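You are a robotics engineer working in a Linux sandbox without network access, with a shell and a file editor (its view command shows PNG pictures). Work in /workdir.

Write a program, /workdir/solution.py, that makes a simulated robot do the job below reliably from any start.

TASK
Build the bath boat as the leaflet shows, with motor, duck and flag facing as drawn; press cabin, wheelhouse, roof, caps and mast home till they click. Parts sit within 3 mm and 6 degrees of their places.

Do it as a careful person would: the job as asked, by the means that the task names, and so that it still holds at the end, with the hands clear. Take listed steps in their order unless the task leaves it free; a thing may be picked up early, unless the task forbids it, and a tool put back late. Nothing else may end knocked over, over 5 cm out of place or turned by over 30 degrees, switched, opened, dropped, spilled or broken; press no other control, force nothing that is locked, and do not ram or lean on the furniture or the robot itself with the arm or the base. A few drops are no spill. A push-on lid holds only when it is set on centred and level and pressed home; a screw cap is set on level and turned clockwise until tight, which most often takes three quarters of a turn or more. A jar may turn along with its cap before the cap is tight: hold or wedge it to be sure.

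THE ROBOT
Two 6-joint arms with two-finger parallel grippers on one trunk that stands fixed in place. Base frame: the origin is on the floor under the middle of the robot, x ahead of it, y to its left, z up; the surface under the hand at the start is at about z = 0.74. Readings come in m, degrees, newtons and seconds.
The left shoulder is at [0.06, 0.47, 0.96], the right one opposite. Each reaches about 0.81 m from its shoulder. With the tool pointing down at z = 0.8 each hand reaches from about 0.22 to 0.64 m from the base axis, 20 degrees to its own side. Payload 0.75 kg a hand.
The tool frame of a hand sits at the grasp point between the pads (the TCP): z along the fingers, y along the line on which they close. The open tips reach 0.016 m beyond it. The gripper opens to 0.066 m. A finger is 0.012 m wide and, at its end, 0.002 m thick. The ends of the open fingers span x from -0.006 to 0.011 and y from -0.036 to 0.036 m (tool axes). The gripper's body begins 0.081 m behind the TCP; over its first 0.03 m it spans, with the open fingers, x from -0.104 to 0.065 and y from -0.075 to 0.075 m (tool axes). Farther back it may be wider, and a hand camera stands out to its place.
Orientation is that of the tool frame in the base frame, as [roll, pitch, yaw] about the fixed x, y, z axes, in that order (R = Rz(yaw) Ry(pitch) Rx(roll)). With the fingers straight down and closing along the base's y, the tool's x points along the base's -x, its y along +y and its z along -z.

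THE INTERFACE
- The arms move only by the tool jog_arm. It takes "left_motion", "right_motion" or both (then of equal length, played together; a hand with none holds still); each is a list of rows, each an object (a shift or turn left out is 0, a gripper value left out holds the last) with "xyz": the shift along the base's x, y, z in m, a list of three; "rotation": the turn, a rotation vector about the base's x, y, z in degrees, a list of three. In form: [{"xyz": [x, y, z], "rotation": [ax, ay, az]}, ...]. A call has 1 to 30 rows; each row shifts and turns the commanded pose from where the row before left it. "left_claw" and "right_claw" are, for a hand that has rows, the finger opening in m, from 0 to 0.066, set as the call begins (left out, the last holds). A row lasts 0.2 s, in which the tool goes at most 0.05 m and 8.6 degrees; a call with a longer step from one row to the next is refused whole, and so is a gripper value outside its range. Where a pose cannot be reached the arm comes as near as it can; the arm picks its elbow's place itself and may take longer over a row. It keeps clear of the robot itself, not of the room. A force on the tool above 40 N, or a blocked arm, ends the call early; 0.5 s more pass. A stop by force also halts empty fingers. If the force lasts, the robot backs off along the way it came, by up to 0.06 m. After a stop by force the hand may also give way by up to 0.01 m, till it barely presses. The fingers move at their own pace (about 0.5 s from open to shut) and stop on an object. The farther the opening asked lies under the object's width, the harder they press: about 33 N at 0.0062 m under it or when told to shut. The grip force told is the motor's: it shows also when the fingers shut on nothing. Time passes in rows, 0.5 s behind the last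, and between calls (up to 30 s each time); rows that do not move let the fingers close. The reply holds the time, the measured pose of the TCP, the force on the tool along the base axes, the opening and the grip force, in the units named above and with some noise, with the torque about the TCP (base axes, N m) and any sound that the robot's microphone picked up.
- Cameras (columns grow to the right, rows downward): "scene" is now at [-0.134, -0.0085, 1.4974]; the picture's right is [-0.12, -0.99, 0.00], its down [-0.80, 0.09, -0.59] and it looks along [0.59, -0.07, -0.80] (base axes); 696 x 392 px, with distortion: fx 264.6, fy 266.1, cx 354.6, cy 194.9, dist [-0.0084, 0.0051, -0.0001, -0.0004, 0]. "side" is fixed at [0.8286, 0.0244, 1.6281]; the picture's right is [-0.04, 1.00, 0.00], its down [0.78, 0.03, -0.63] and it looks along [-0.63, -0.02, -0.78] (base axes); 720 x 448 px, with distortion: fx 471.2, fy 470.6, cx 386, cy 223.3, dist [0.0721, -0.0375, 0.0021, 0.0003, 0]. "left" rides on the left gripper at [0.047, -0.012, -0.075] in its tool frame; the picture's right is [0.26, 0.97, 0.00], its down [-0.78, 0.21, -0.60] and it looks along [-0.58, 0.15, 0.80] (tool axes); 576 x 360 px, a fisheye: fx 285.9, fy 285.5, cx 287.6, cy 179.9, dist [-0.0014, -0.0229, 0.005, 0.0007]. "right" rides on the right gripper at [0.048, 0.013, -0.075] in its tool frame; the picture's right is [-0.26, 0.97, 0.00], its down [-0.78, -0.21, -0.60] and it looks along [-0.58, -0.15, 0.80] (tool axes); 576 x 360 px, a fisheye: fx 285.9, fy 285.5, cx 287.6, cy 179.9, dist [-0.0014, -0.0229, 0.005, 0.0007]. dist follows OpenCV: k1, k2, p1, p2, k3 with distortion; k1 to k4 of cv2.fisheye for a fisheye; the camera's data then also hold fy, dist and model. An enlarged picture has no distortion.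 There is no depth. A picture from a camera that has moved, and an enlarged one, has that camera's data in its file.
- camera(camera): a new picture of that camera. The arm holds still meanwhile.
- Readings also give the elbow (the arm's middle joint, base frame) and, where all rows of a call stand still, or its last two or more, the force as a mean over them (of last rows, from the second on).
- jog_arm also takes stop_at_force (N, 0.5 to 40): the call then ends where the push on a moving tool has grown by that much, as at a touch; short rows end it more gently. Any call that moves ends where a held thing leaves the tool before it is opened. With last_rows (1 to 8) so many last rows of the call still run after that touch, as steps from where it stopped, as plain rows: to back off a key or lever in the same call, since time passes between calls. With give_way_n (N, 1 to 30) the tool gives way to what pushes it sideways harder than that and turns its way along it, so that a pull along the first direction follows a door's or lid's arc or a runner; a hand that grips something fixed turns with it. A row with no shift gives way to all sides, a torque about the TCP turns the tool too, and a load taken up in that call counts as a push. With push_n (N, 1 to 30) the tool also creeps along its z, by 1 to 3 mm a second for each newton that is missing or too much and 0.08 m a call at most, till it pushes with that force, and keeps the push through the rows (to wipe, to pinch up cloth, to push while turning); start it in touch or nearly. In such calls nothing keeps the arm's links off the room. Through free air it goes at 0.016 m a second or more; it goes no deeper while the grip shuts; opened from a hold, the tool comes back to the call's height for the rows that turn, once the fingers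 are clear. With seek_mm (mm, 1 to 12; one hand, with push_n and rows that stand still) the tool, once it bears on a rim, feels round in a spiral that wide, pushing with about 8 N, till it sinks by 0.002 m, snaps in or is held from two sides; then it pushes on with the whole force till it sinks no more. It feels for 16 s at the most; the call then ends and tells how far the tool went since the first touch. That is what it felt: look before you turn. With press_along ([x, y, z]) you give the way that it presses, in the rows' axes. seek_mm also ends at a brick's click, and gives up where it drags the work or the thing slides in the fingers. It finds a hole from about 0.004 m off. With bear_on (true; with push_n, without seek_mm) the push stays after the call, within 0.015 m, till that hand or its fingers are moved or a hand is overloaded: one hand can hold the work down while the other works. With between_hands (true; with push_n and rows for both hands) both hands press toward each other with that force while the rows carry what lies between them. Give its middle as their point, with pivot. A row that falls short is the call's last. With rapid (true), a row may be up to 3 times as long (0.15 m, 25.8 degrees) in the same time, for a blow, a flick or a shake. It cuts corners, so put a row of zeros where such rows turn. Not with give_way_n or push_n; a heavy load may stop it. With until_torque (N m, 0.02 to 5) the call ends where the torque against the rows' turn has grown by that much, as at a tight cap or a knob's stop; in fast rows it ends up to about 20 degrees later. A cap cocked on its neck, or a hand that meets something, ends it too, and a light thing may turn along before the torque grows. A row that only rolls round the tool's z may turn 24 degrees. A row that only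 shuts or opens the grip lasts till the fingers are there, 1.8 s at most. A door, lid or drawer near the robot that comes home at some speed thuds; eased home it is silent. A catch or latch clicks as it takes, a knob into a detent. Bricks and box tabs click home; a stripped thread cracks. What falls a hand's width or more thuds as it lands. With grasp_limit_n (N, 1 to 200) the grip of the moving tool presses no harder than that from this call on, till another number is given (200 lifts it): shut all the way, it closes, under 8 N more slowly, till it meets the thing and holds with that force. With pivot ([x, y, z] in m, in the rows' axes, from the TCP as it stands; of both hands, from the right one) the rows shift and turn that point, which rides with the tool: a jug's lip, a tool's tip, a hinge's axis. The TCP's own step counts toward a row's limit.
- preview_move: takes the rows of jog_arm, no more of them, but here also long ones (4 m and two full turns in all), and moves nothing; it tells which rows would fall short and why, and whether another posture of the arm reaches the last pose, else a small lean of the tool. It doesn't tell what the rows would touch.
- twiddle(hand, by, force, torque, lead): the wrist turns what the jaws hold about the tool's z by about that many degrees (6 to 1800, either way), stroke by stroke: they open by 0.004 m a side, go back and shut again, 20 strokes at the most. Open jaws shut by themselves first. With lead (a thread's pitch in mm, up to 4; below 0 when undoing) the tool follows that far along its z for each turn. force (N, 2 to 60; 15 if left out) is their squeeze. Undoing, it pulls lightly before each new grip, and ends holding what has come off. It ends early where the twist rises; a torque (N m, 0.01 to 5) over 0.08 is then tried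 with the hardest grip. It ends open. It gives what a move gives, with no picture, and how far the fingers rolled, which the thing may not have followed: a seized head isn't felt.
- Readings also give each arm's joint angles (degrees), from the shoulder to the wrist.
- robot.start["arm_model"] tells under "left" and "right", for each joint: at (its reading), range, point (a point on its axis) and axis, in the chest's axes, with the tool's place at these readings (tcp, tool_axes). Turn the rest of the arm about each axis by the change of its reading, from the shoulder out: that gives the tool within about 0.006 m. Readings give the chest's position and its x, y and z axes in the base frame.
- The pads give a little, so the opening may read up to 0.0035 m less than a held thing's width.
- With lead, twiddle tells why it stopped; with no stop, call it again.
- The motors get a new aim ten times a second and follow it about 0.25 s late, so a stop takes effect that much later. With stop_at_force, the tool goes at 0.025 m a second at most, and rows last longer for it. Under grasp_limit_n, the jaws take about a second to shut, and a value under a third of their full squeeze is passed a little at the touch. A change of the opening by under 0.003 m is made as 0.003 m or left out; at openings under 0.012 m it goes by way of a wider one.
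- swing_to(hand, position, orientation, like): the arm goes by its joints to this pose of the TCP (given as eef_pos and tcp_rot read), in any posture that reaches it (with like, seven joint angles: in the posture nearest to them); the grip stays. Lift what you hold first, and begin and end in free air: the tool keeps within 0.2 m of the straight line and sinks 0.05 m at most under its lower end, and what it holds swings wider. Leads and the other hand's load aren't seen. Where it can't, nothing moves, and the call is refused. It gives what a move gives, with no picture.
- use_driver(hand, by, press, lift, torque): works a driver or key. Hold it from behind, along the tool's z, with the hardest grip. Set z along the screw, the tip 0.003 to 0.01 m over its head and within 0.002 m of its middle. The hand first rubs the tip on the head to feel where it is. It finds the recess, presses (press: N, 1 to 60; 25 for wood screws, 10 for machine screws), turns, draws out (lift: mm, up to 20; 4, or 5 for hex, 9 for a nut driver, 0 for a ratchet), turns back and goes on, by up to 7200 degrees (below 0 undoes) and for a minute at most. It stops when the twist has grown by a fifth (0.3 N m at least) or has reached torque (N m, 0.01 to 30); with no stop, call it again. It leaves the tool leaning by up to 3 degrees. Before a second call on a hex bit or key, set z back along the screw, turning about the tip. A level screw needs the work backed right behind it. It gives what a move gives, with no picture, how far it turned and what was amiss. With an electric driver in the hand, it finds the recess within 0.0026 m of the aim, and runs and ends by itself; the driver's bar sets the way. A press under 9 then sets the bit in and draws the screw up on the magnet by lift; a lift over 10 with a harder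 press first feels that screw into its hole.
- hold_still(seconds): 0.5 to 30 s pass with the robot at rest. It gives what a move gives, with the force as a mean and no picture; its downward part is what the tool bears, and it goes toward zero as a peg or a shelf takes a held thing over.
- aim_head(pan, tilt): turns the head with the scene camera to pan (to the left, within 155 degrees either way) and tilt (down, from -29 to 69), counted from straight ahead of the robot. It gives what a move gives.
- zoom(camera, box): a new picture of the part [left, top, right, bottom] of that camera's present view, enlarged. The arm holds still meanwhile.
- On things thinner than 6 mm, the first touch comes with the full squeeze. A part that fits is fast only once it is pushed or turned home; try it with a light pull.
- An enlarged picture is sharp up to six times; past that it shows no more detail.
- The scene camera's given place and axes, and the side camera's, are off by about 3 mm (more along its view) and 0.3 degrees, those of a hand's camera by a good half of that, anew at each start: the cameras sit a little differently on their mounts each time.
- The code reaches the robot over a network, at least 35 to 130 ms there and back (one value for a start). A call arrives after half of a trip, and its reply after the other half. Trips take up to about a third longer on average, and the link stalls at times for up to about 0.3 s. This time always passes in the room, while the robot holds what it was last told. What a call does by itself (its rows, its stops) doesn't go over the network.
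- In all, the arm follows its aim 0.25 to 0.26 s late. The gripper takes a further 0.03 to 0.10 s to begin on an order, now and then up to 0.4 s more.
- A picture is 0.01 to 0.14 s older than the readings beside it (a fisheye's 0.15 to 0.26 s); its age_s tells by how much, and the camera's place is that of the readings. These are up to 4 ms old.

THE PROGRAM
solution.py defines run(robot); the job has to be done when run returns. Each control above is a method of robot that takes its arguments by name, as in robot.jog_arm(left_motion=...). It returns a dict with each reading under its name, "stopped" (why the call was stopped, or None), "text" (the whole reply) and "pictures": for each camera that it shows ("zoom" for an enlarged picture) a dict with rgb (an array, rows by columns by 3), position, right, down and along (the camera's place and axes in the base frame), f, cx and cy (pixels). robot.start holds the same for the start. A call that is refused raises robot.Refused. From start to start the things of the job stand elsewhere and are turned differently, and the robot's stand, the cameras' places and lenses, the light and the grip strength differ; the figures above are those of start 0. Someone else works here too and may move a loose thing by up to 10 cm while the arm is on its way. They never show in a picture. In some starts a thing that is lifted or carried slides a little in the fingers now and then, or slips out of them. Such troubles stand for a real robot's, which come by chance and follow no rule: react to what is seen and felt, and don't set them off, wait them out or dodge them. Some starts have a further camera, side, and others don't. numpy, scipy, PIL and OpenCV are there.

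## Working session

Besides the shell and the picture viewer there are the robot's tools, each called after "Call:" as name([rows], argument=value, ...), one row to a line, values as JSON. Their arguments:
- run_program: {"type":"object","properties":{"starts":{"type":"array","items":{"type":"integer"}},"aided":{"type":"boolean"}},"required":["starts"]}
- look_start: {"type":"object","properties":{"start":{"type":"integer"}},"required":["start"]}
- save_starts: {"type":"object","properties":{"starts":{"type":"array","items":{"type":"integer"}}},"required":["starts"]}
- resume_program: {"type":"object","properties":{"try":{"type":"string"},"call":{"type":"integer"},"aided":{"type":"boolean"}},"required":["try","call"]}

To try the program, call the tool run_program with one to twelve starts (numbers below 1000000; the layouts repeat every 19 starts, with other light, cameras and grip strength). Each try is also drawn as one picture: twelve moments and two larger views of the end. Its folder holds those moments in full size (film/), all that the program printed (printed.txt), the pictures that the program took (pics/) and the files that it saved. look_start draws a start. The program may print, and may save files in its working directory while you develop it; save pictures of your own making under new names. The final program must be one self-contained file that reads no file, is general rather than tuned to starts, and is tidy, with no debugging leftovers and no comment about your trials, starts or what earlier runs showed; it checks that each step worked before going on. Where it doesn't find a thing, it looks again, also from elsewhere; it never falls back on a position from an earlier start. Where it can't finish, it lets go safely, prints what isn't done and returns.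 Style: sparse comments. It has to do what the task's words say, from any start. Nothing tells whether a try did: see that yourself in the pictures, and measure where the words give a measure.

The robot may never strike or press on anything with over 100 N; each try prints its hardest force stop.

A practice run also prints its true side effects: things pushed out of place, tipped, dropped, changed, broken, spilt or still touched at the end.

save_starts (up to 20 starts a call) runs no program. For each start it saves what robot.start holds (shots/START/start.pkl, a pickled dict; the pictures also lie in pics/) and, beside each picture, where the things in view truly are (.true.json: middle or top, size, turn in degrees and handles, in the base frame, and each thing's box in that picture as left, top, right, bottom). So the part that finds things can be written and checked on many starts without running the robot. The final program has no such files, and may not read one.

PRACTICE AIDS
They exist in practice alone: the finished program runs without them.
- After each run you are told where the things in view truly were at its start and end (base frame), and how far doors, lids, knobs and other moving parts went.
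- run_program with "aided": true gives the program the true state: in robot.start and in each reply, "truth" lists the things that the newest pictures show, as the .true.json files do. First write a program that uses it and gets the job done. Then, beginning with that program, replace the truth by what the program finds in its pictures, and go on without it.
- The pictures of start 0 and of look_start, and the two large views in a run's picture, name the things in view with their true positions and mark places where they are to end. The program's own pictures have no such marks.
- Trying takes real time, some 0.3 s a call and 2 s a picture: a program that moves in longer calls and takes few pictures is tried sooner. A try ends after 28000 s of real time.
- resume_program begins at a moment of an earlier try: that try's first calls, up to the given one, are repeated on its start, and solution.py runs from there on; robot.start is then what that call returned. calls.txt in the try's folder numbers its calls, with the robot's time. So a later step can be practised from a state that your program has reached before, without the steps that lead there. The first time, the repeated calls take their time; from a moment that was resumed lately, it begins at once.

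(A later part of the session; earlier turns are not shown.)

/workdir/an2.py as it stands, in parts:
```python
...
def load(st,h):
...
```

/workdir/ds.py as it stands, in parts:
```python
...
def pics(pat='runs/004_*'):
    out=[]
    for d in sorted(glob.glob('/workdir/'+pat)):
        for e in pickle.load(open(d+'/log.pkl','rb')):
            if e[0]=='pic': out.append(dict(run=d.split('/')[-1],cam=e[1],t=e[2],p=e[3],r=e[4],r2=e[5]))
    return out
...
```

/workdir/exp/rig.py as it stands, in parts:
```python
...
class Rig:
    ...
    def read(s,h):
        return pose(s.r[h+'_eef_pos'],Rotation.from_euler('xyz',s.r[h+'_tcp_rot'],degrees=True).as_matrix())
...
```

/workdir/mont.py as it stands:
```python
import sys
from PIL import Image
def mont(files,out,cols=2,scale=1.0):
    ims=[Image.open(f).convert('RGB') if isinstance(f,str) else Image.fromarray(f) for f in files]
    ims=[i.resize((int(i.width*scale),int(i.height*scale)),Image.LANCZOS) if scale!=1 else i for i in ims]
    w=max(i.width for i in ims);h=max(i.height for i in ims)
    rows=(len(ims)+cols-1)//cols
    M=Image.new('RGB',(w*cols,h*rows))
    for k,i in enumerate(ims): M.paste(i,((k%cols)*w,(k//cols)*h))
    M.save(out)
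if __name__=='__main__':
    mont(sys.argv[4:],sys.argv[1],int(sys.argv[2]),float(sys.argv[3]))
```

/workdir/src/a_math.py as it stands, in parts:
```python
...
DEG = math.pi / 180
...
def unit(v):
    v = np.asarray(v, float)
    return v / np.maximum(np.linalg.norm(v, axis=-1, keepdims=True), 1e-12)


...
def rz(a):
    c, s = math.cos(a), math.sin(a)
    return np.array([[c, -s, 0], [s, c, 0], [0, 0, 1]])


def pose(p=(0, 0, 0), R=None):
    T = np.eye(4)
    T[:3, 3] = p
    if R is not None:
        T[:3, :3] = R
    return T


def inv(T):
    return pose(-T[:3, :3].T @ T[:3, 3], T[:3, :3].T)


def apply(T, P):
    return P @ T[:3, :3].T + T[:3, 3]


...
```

View /tmp/a.png

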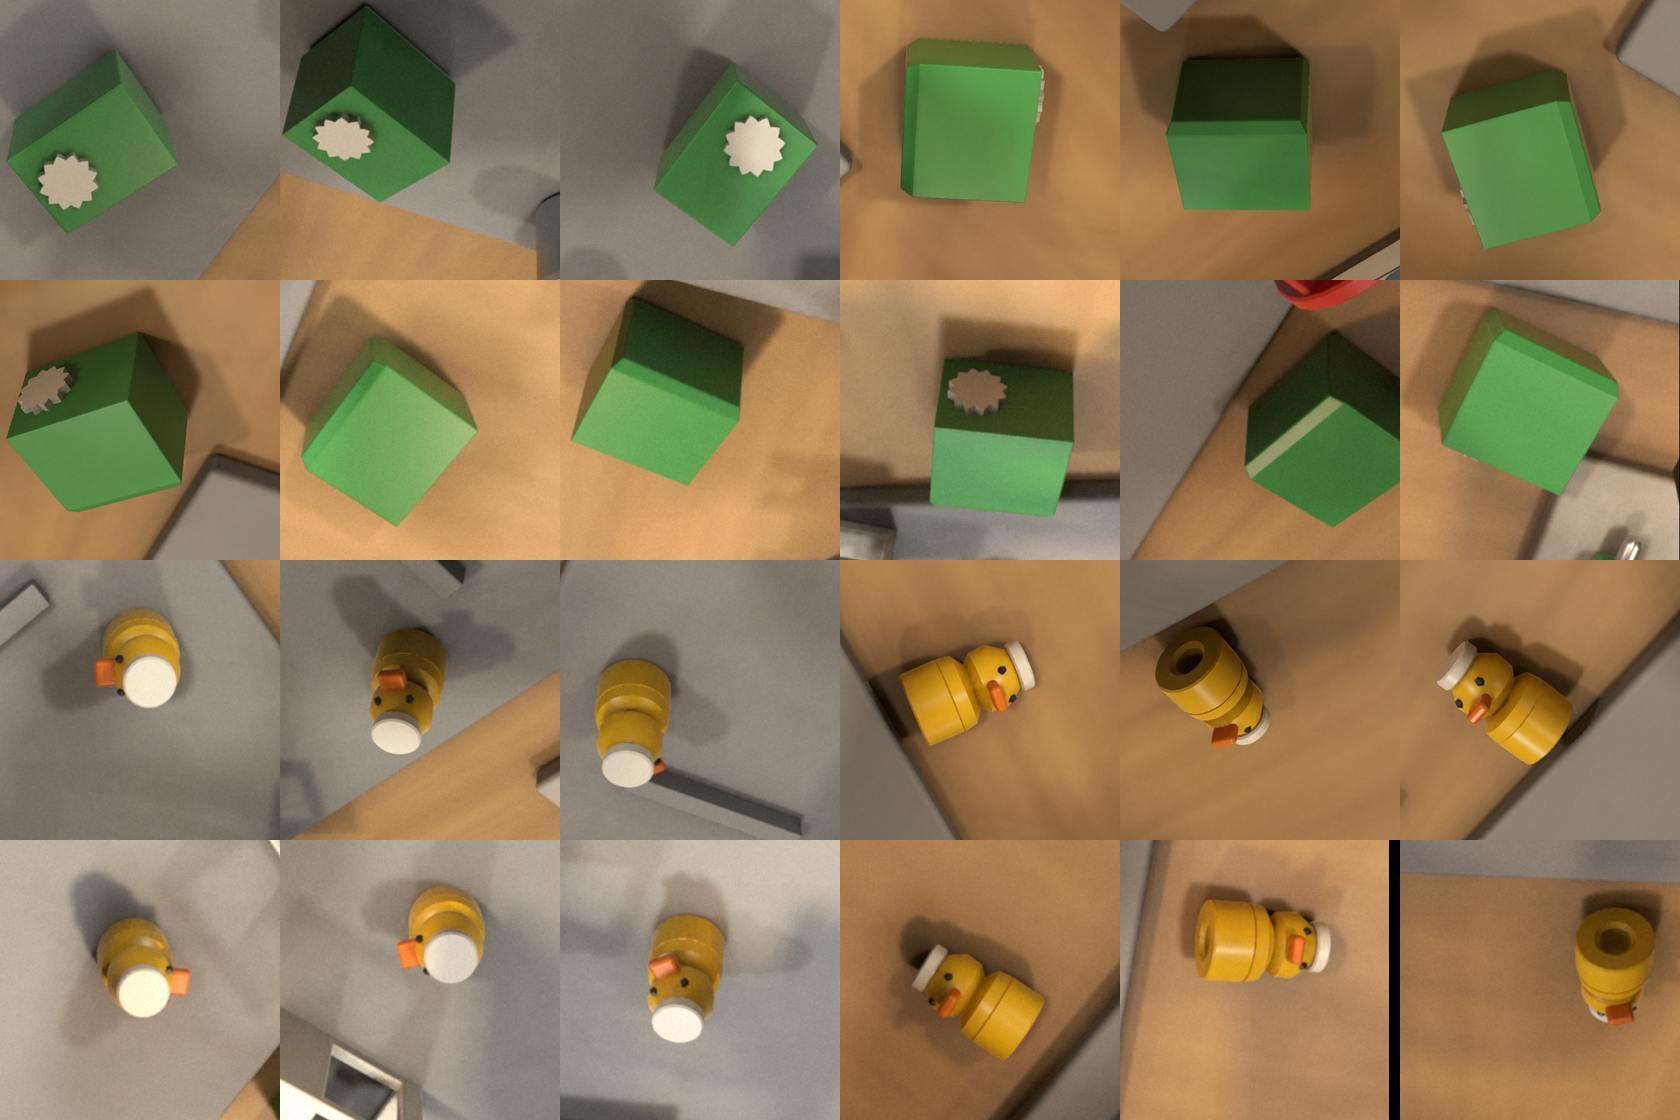

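View /tmp/b.png

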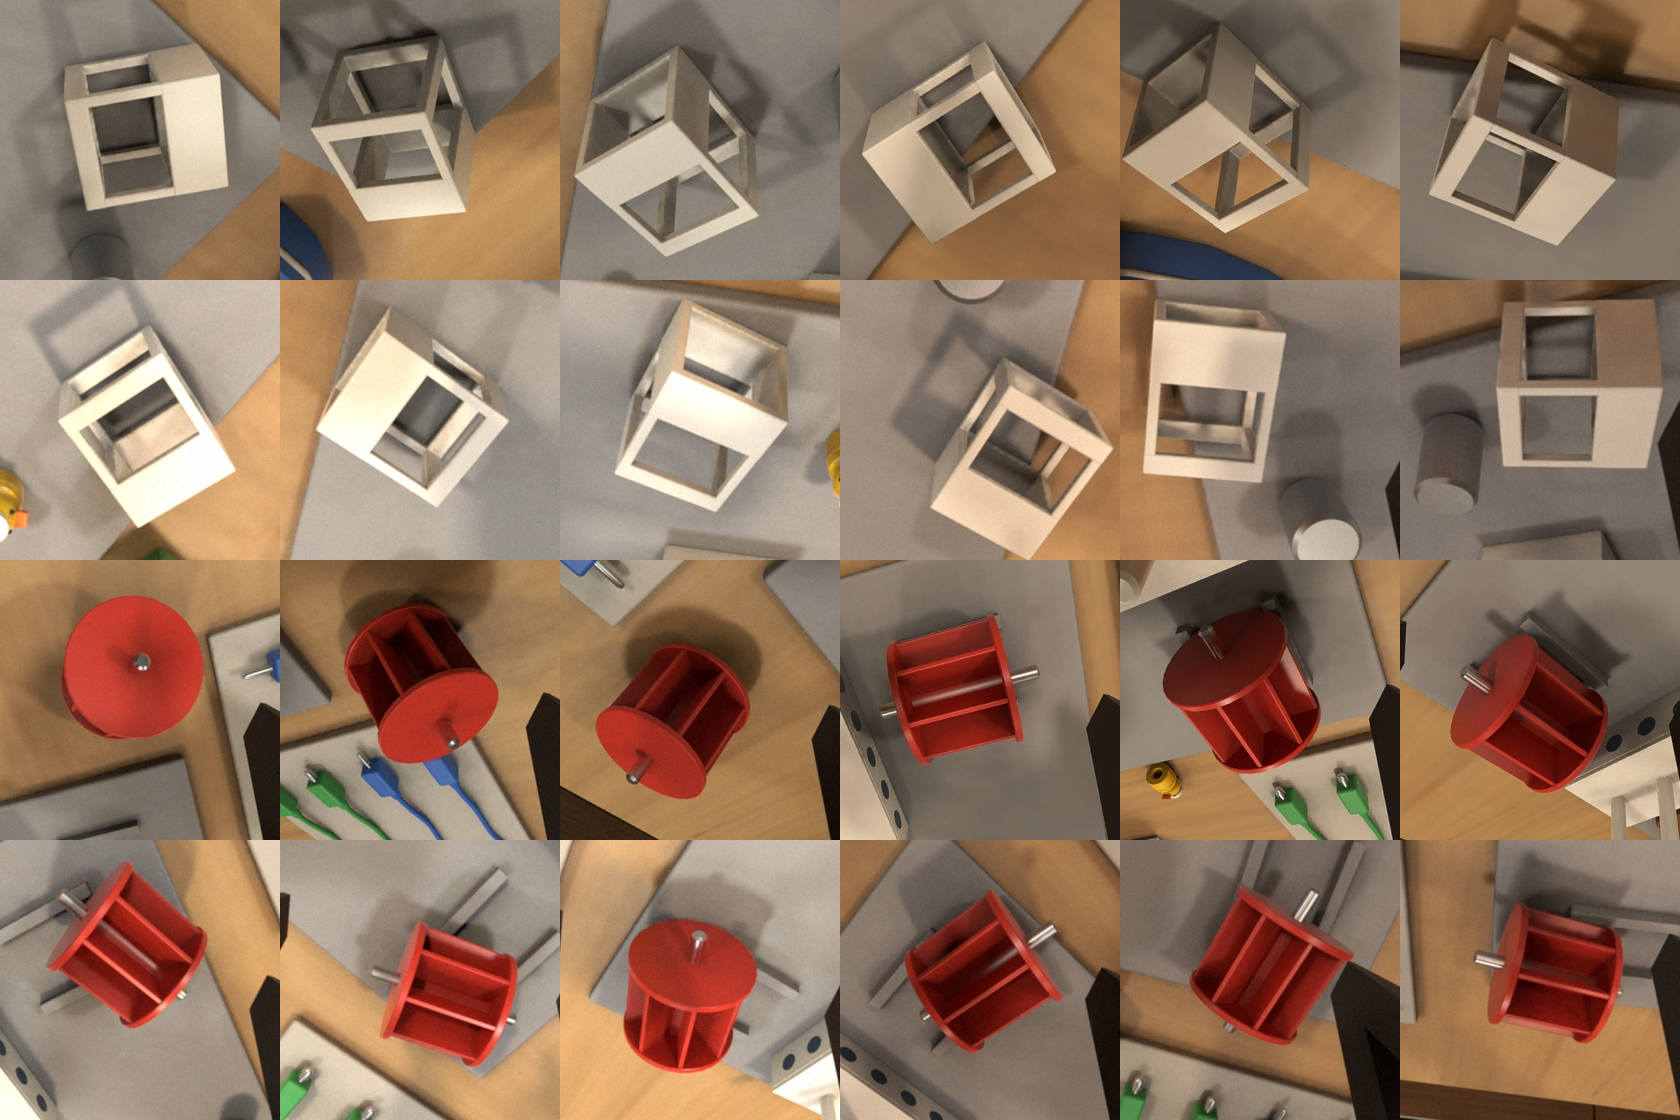

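View /tmp/c.png

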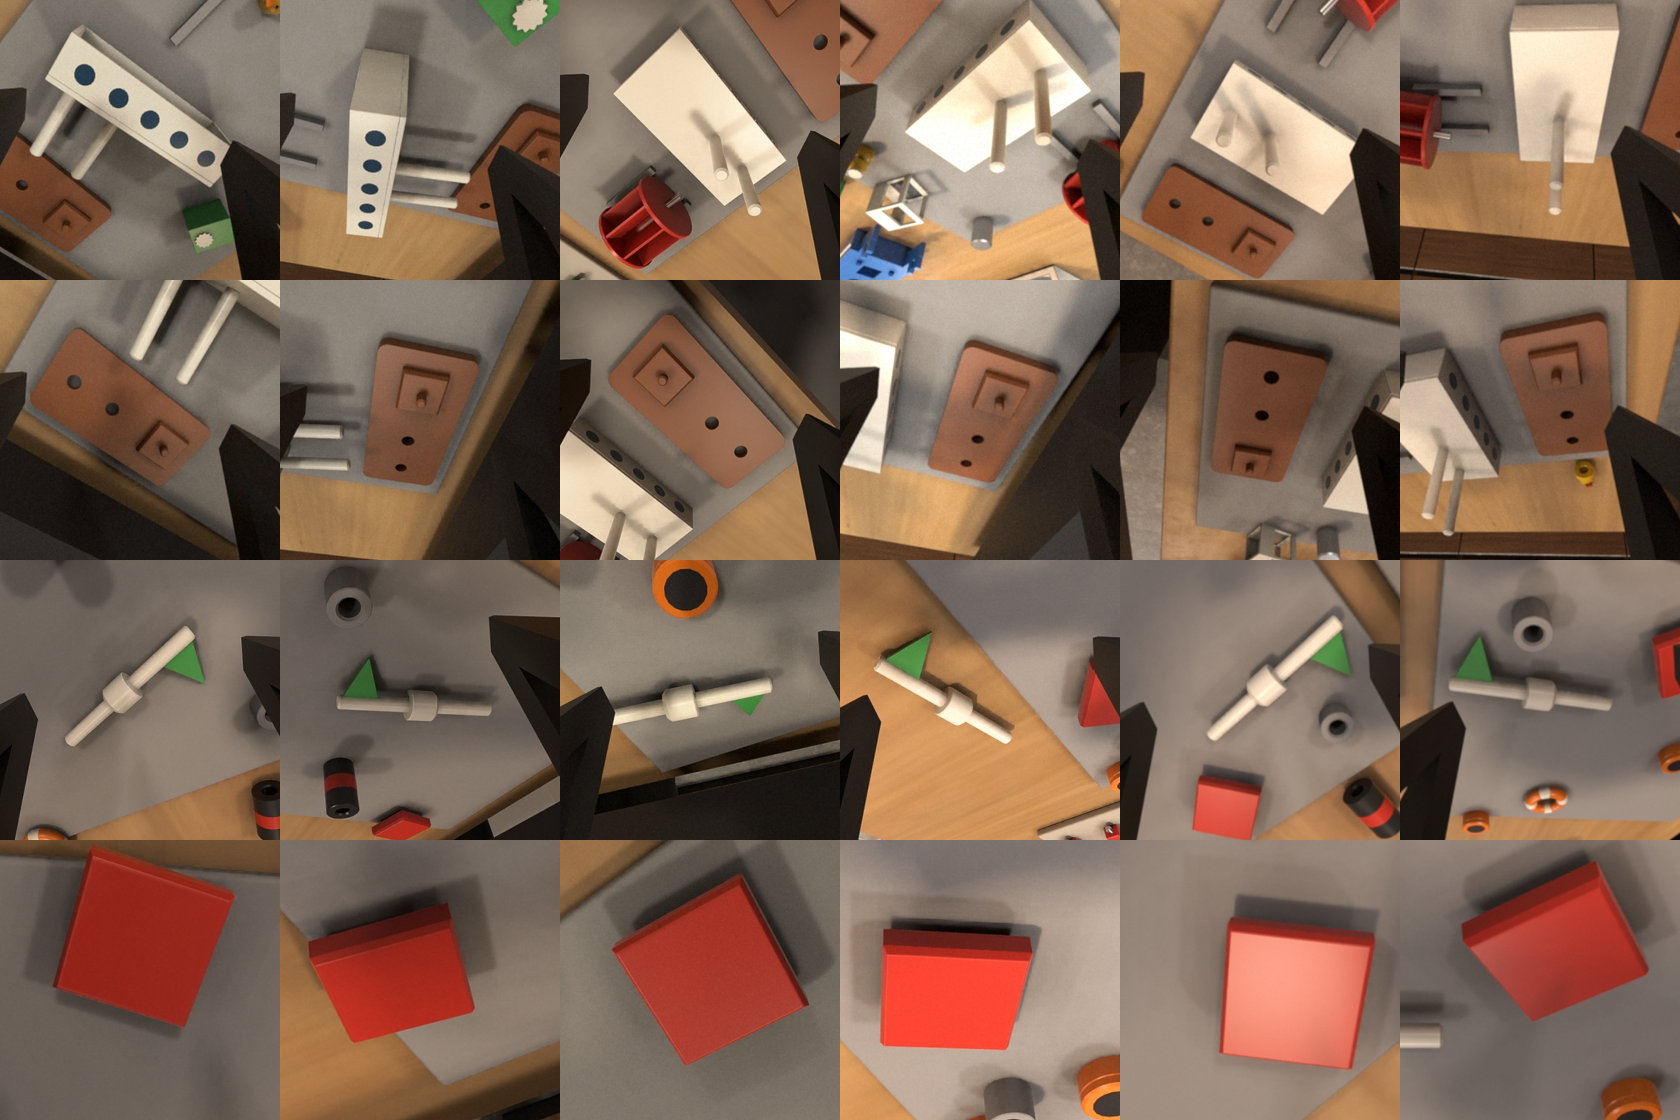

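View /tmp/d.png

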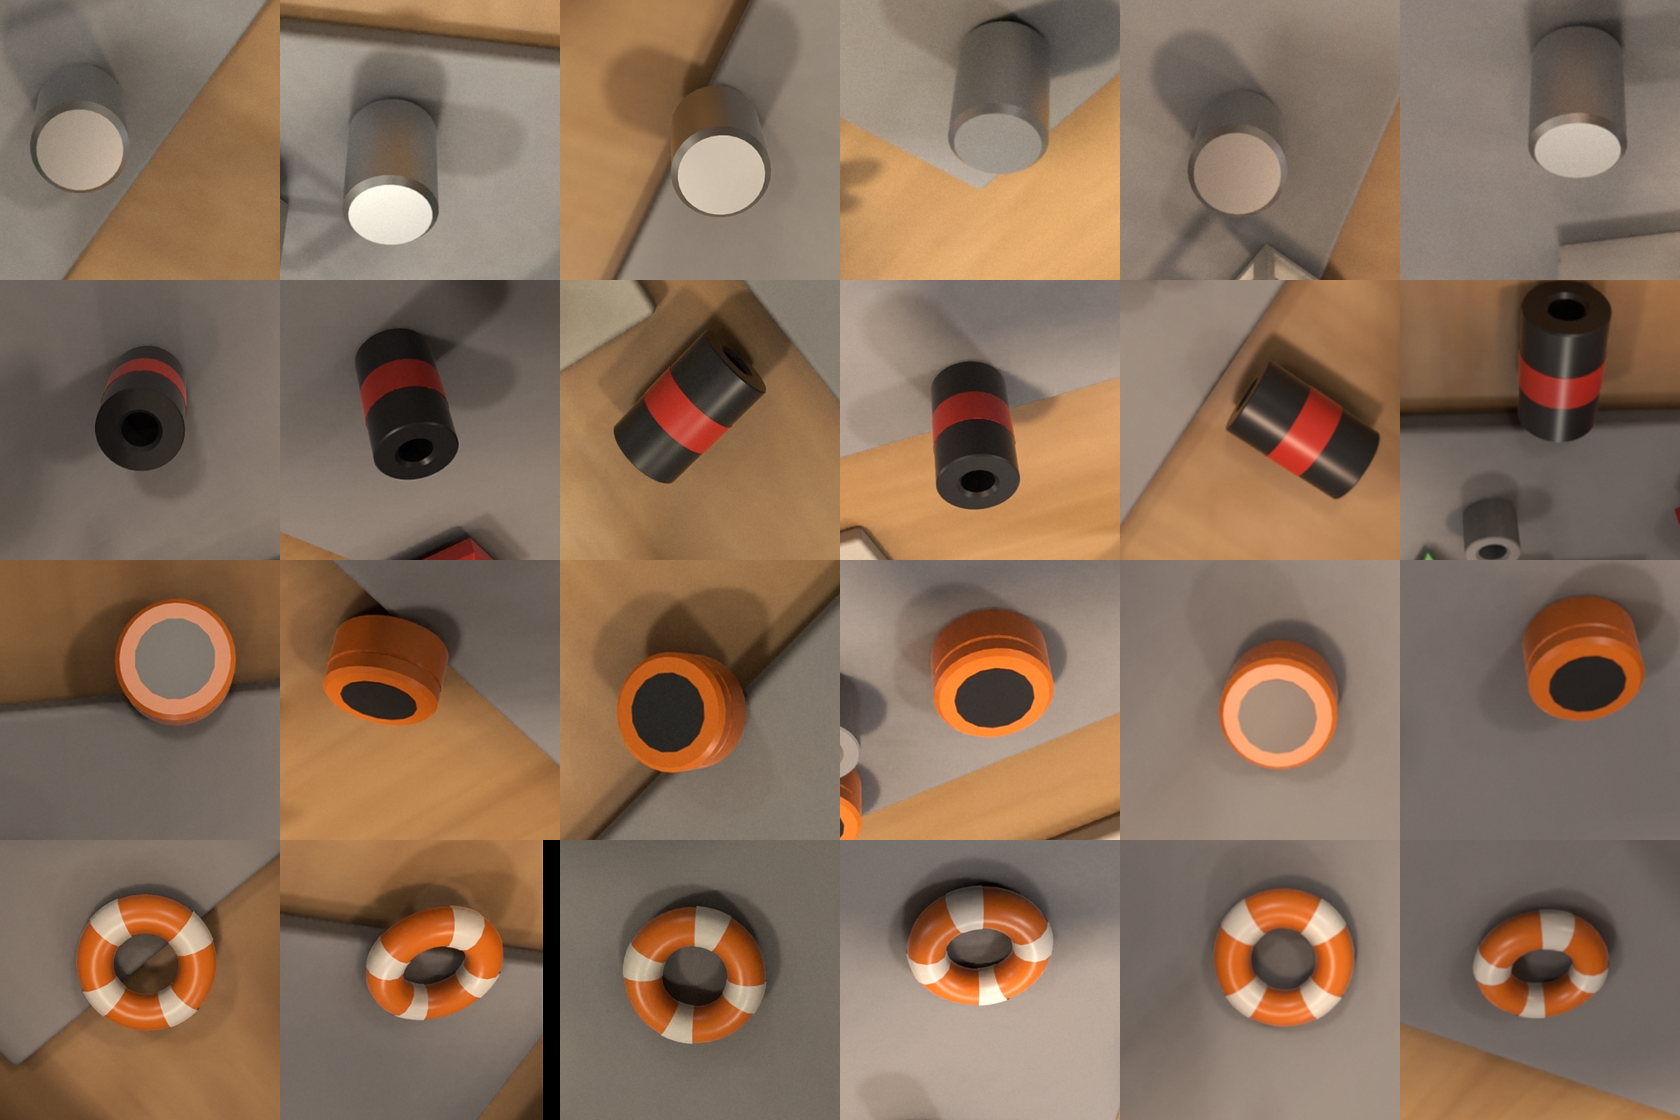

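```bash
cd /workdir; cat > tri.py <<'E'
exec(open('/workdir/src/a_math.py').read())
import json
np.set_printoptions(precision=1,suppress=True)
def cam(f):
    return json.load(open(f))
def ray(c,u):
    return np.array(c['position']),unit(np.array(c['along'])+np.array(c['right'])*(u[0]-c['cx'])/c['f']+np.array(c['down'])*(u[1]-c['cy'])/c['f'])
def tri(*obs):
    A=0;b=0
    for c,u in obs:
        o,d=ray(c,u);M=np.eye(3)-np.outer(d,d);A=A+M;b=b+M@o
    return np.linalg.solve(A,b)
if __name__=='__main__':
    D='runs/002_start0/pics/'
    sc=cam(D+'007_zoom.json');sd=cam(D+'010_zoom.json')
    H=inv(pose([0.431,-0.016,0.74],rz(97*DEG)))
    for n,a,b in [('stern1',(153,114),(481,232)),('stern2',(155,306),(454,112)),('bow',(654,175),(91,235)),('sh1',(475,92),(181,276)),('sh2',(493,282),(213,153)),('mid1',(550,101),(130,267)),('mid2',(569,262),(156,179)),
      ('p1',(234,171),(416,196)),('p2',(318,167),(351,207)),('p3',(320,228),(345,169)),('p4',(235,233),(408,159)),('bal',(395,190),(292,199)),
      ('l1',(209,149),(438,200)),('l2',(211,249),(420,138)),('l3',(445,131),(255,233)),('l4',(455,231),(243,170)),('sock',(573,159),(153,207)),('arm',(38,127),(568,178)),('arm2',(34,272),(538,91)),('bot',(160,335),(454,112))]:
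        print(n,apply(H,tri((sd,a),(sc,b)))*1000)
E
python3 tri.py
python3 - <<'E'
from ds import *
from mont import mont
P=pics()
H=[p['p']['rgb'] for p in P if 'hull' in p['t']['name'] and p['cam'] in('left','right') and p['run'][-1] in '09']
H=[cv2.resize(h,(288,288),interpolation=cv2.INTER_AREA) for h in H]
mont(H[:24],'/tmp/a.png',6)
E
```

```text
stern1 [-74.9  41.8  22.7]
stern2 [-78.  -41.1  23.7]
bow [126.8  -3.2  24.5]
sh1 [71.1 37.8 28.4]
sh2 [ 56.1 -42.9  24.5]
mid1 [98.5 29.2 32.7]
mid2 [ 88.2 -35.5  20.5]
p1 [-44.4  12.5  25.4]
p2 [-9.6 11.4 25.2]
p3 [-11.1 -14.8  25. ]
p4 [-45.5 -13.8  24.6]
bal [20.4 -1.2 25.3]
l1 [-54.2  21.   29.7]
l2 [-54.6 -22.2  30.1]
l3 [43.2 20.3 30.7]
l4 [ 42.6 -22.9  30.2]
sock [92.5 -1.1 40.9]
arm [-122.4   31.1   40.6]
arm2 [-123.   -30.6   41. ]
bot [-78.4 -48.9  14.1]
```

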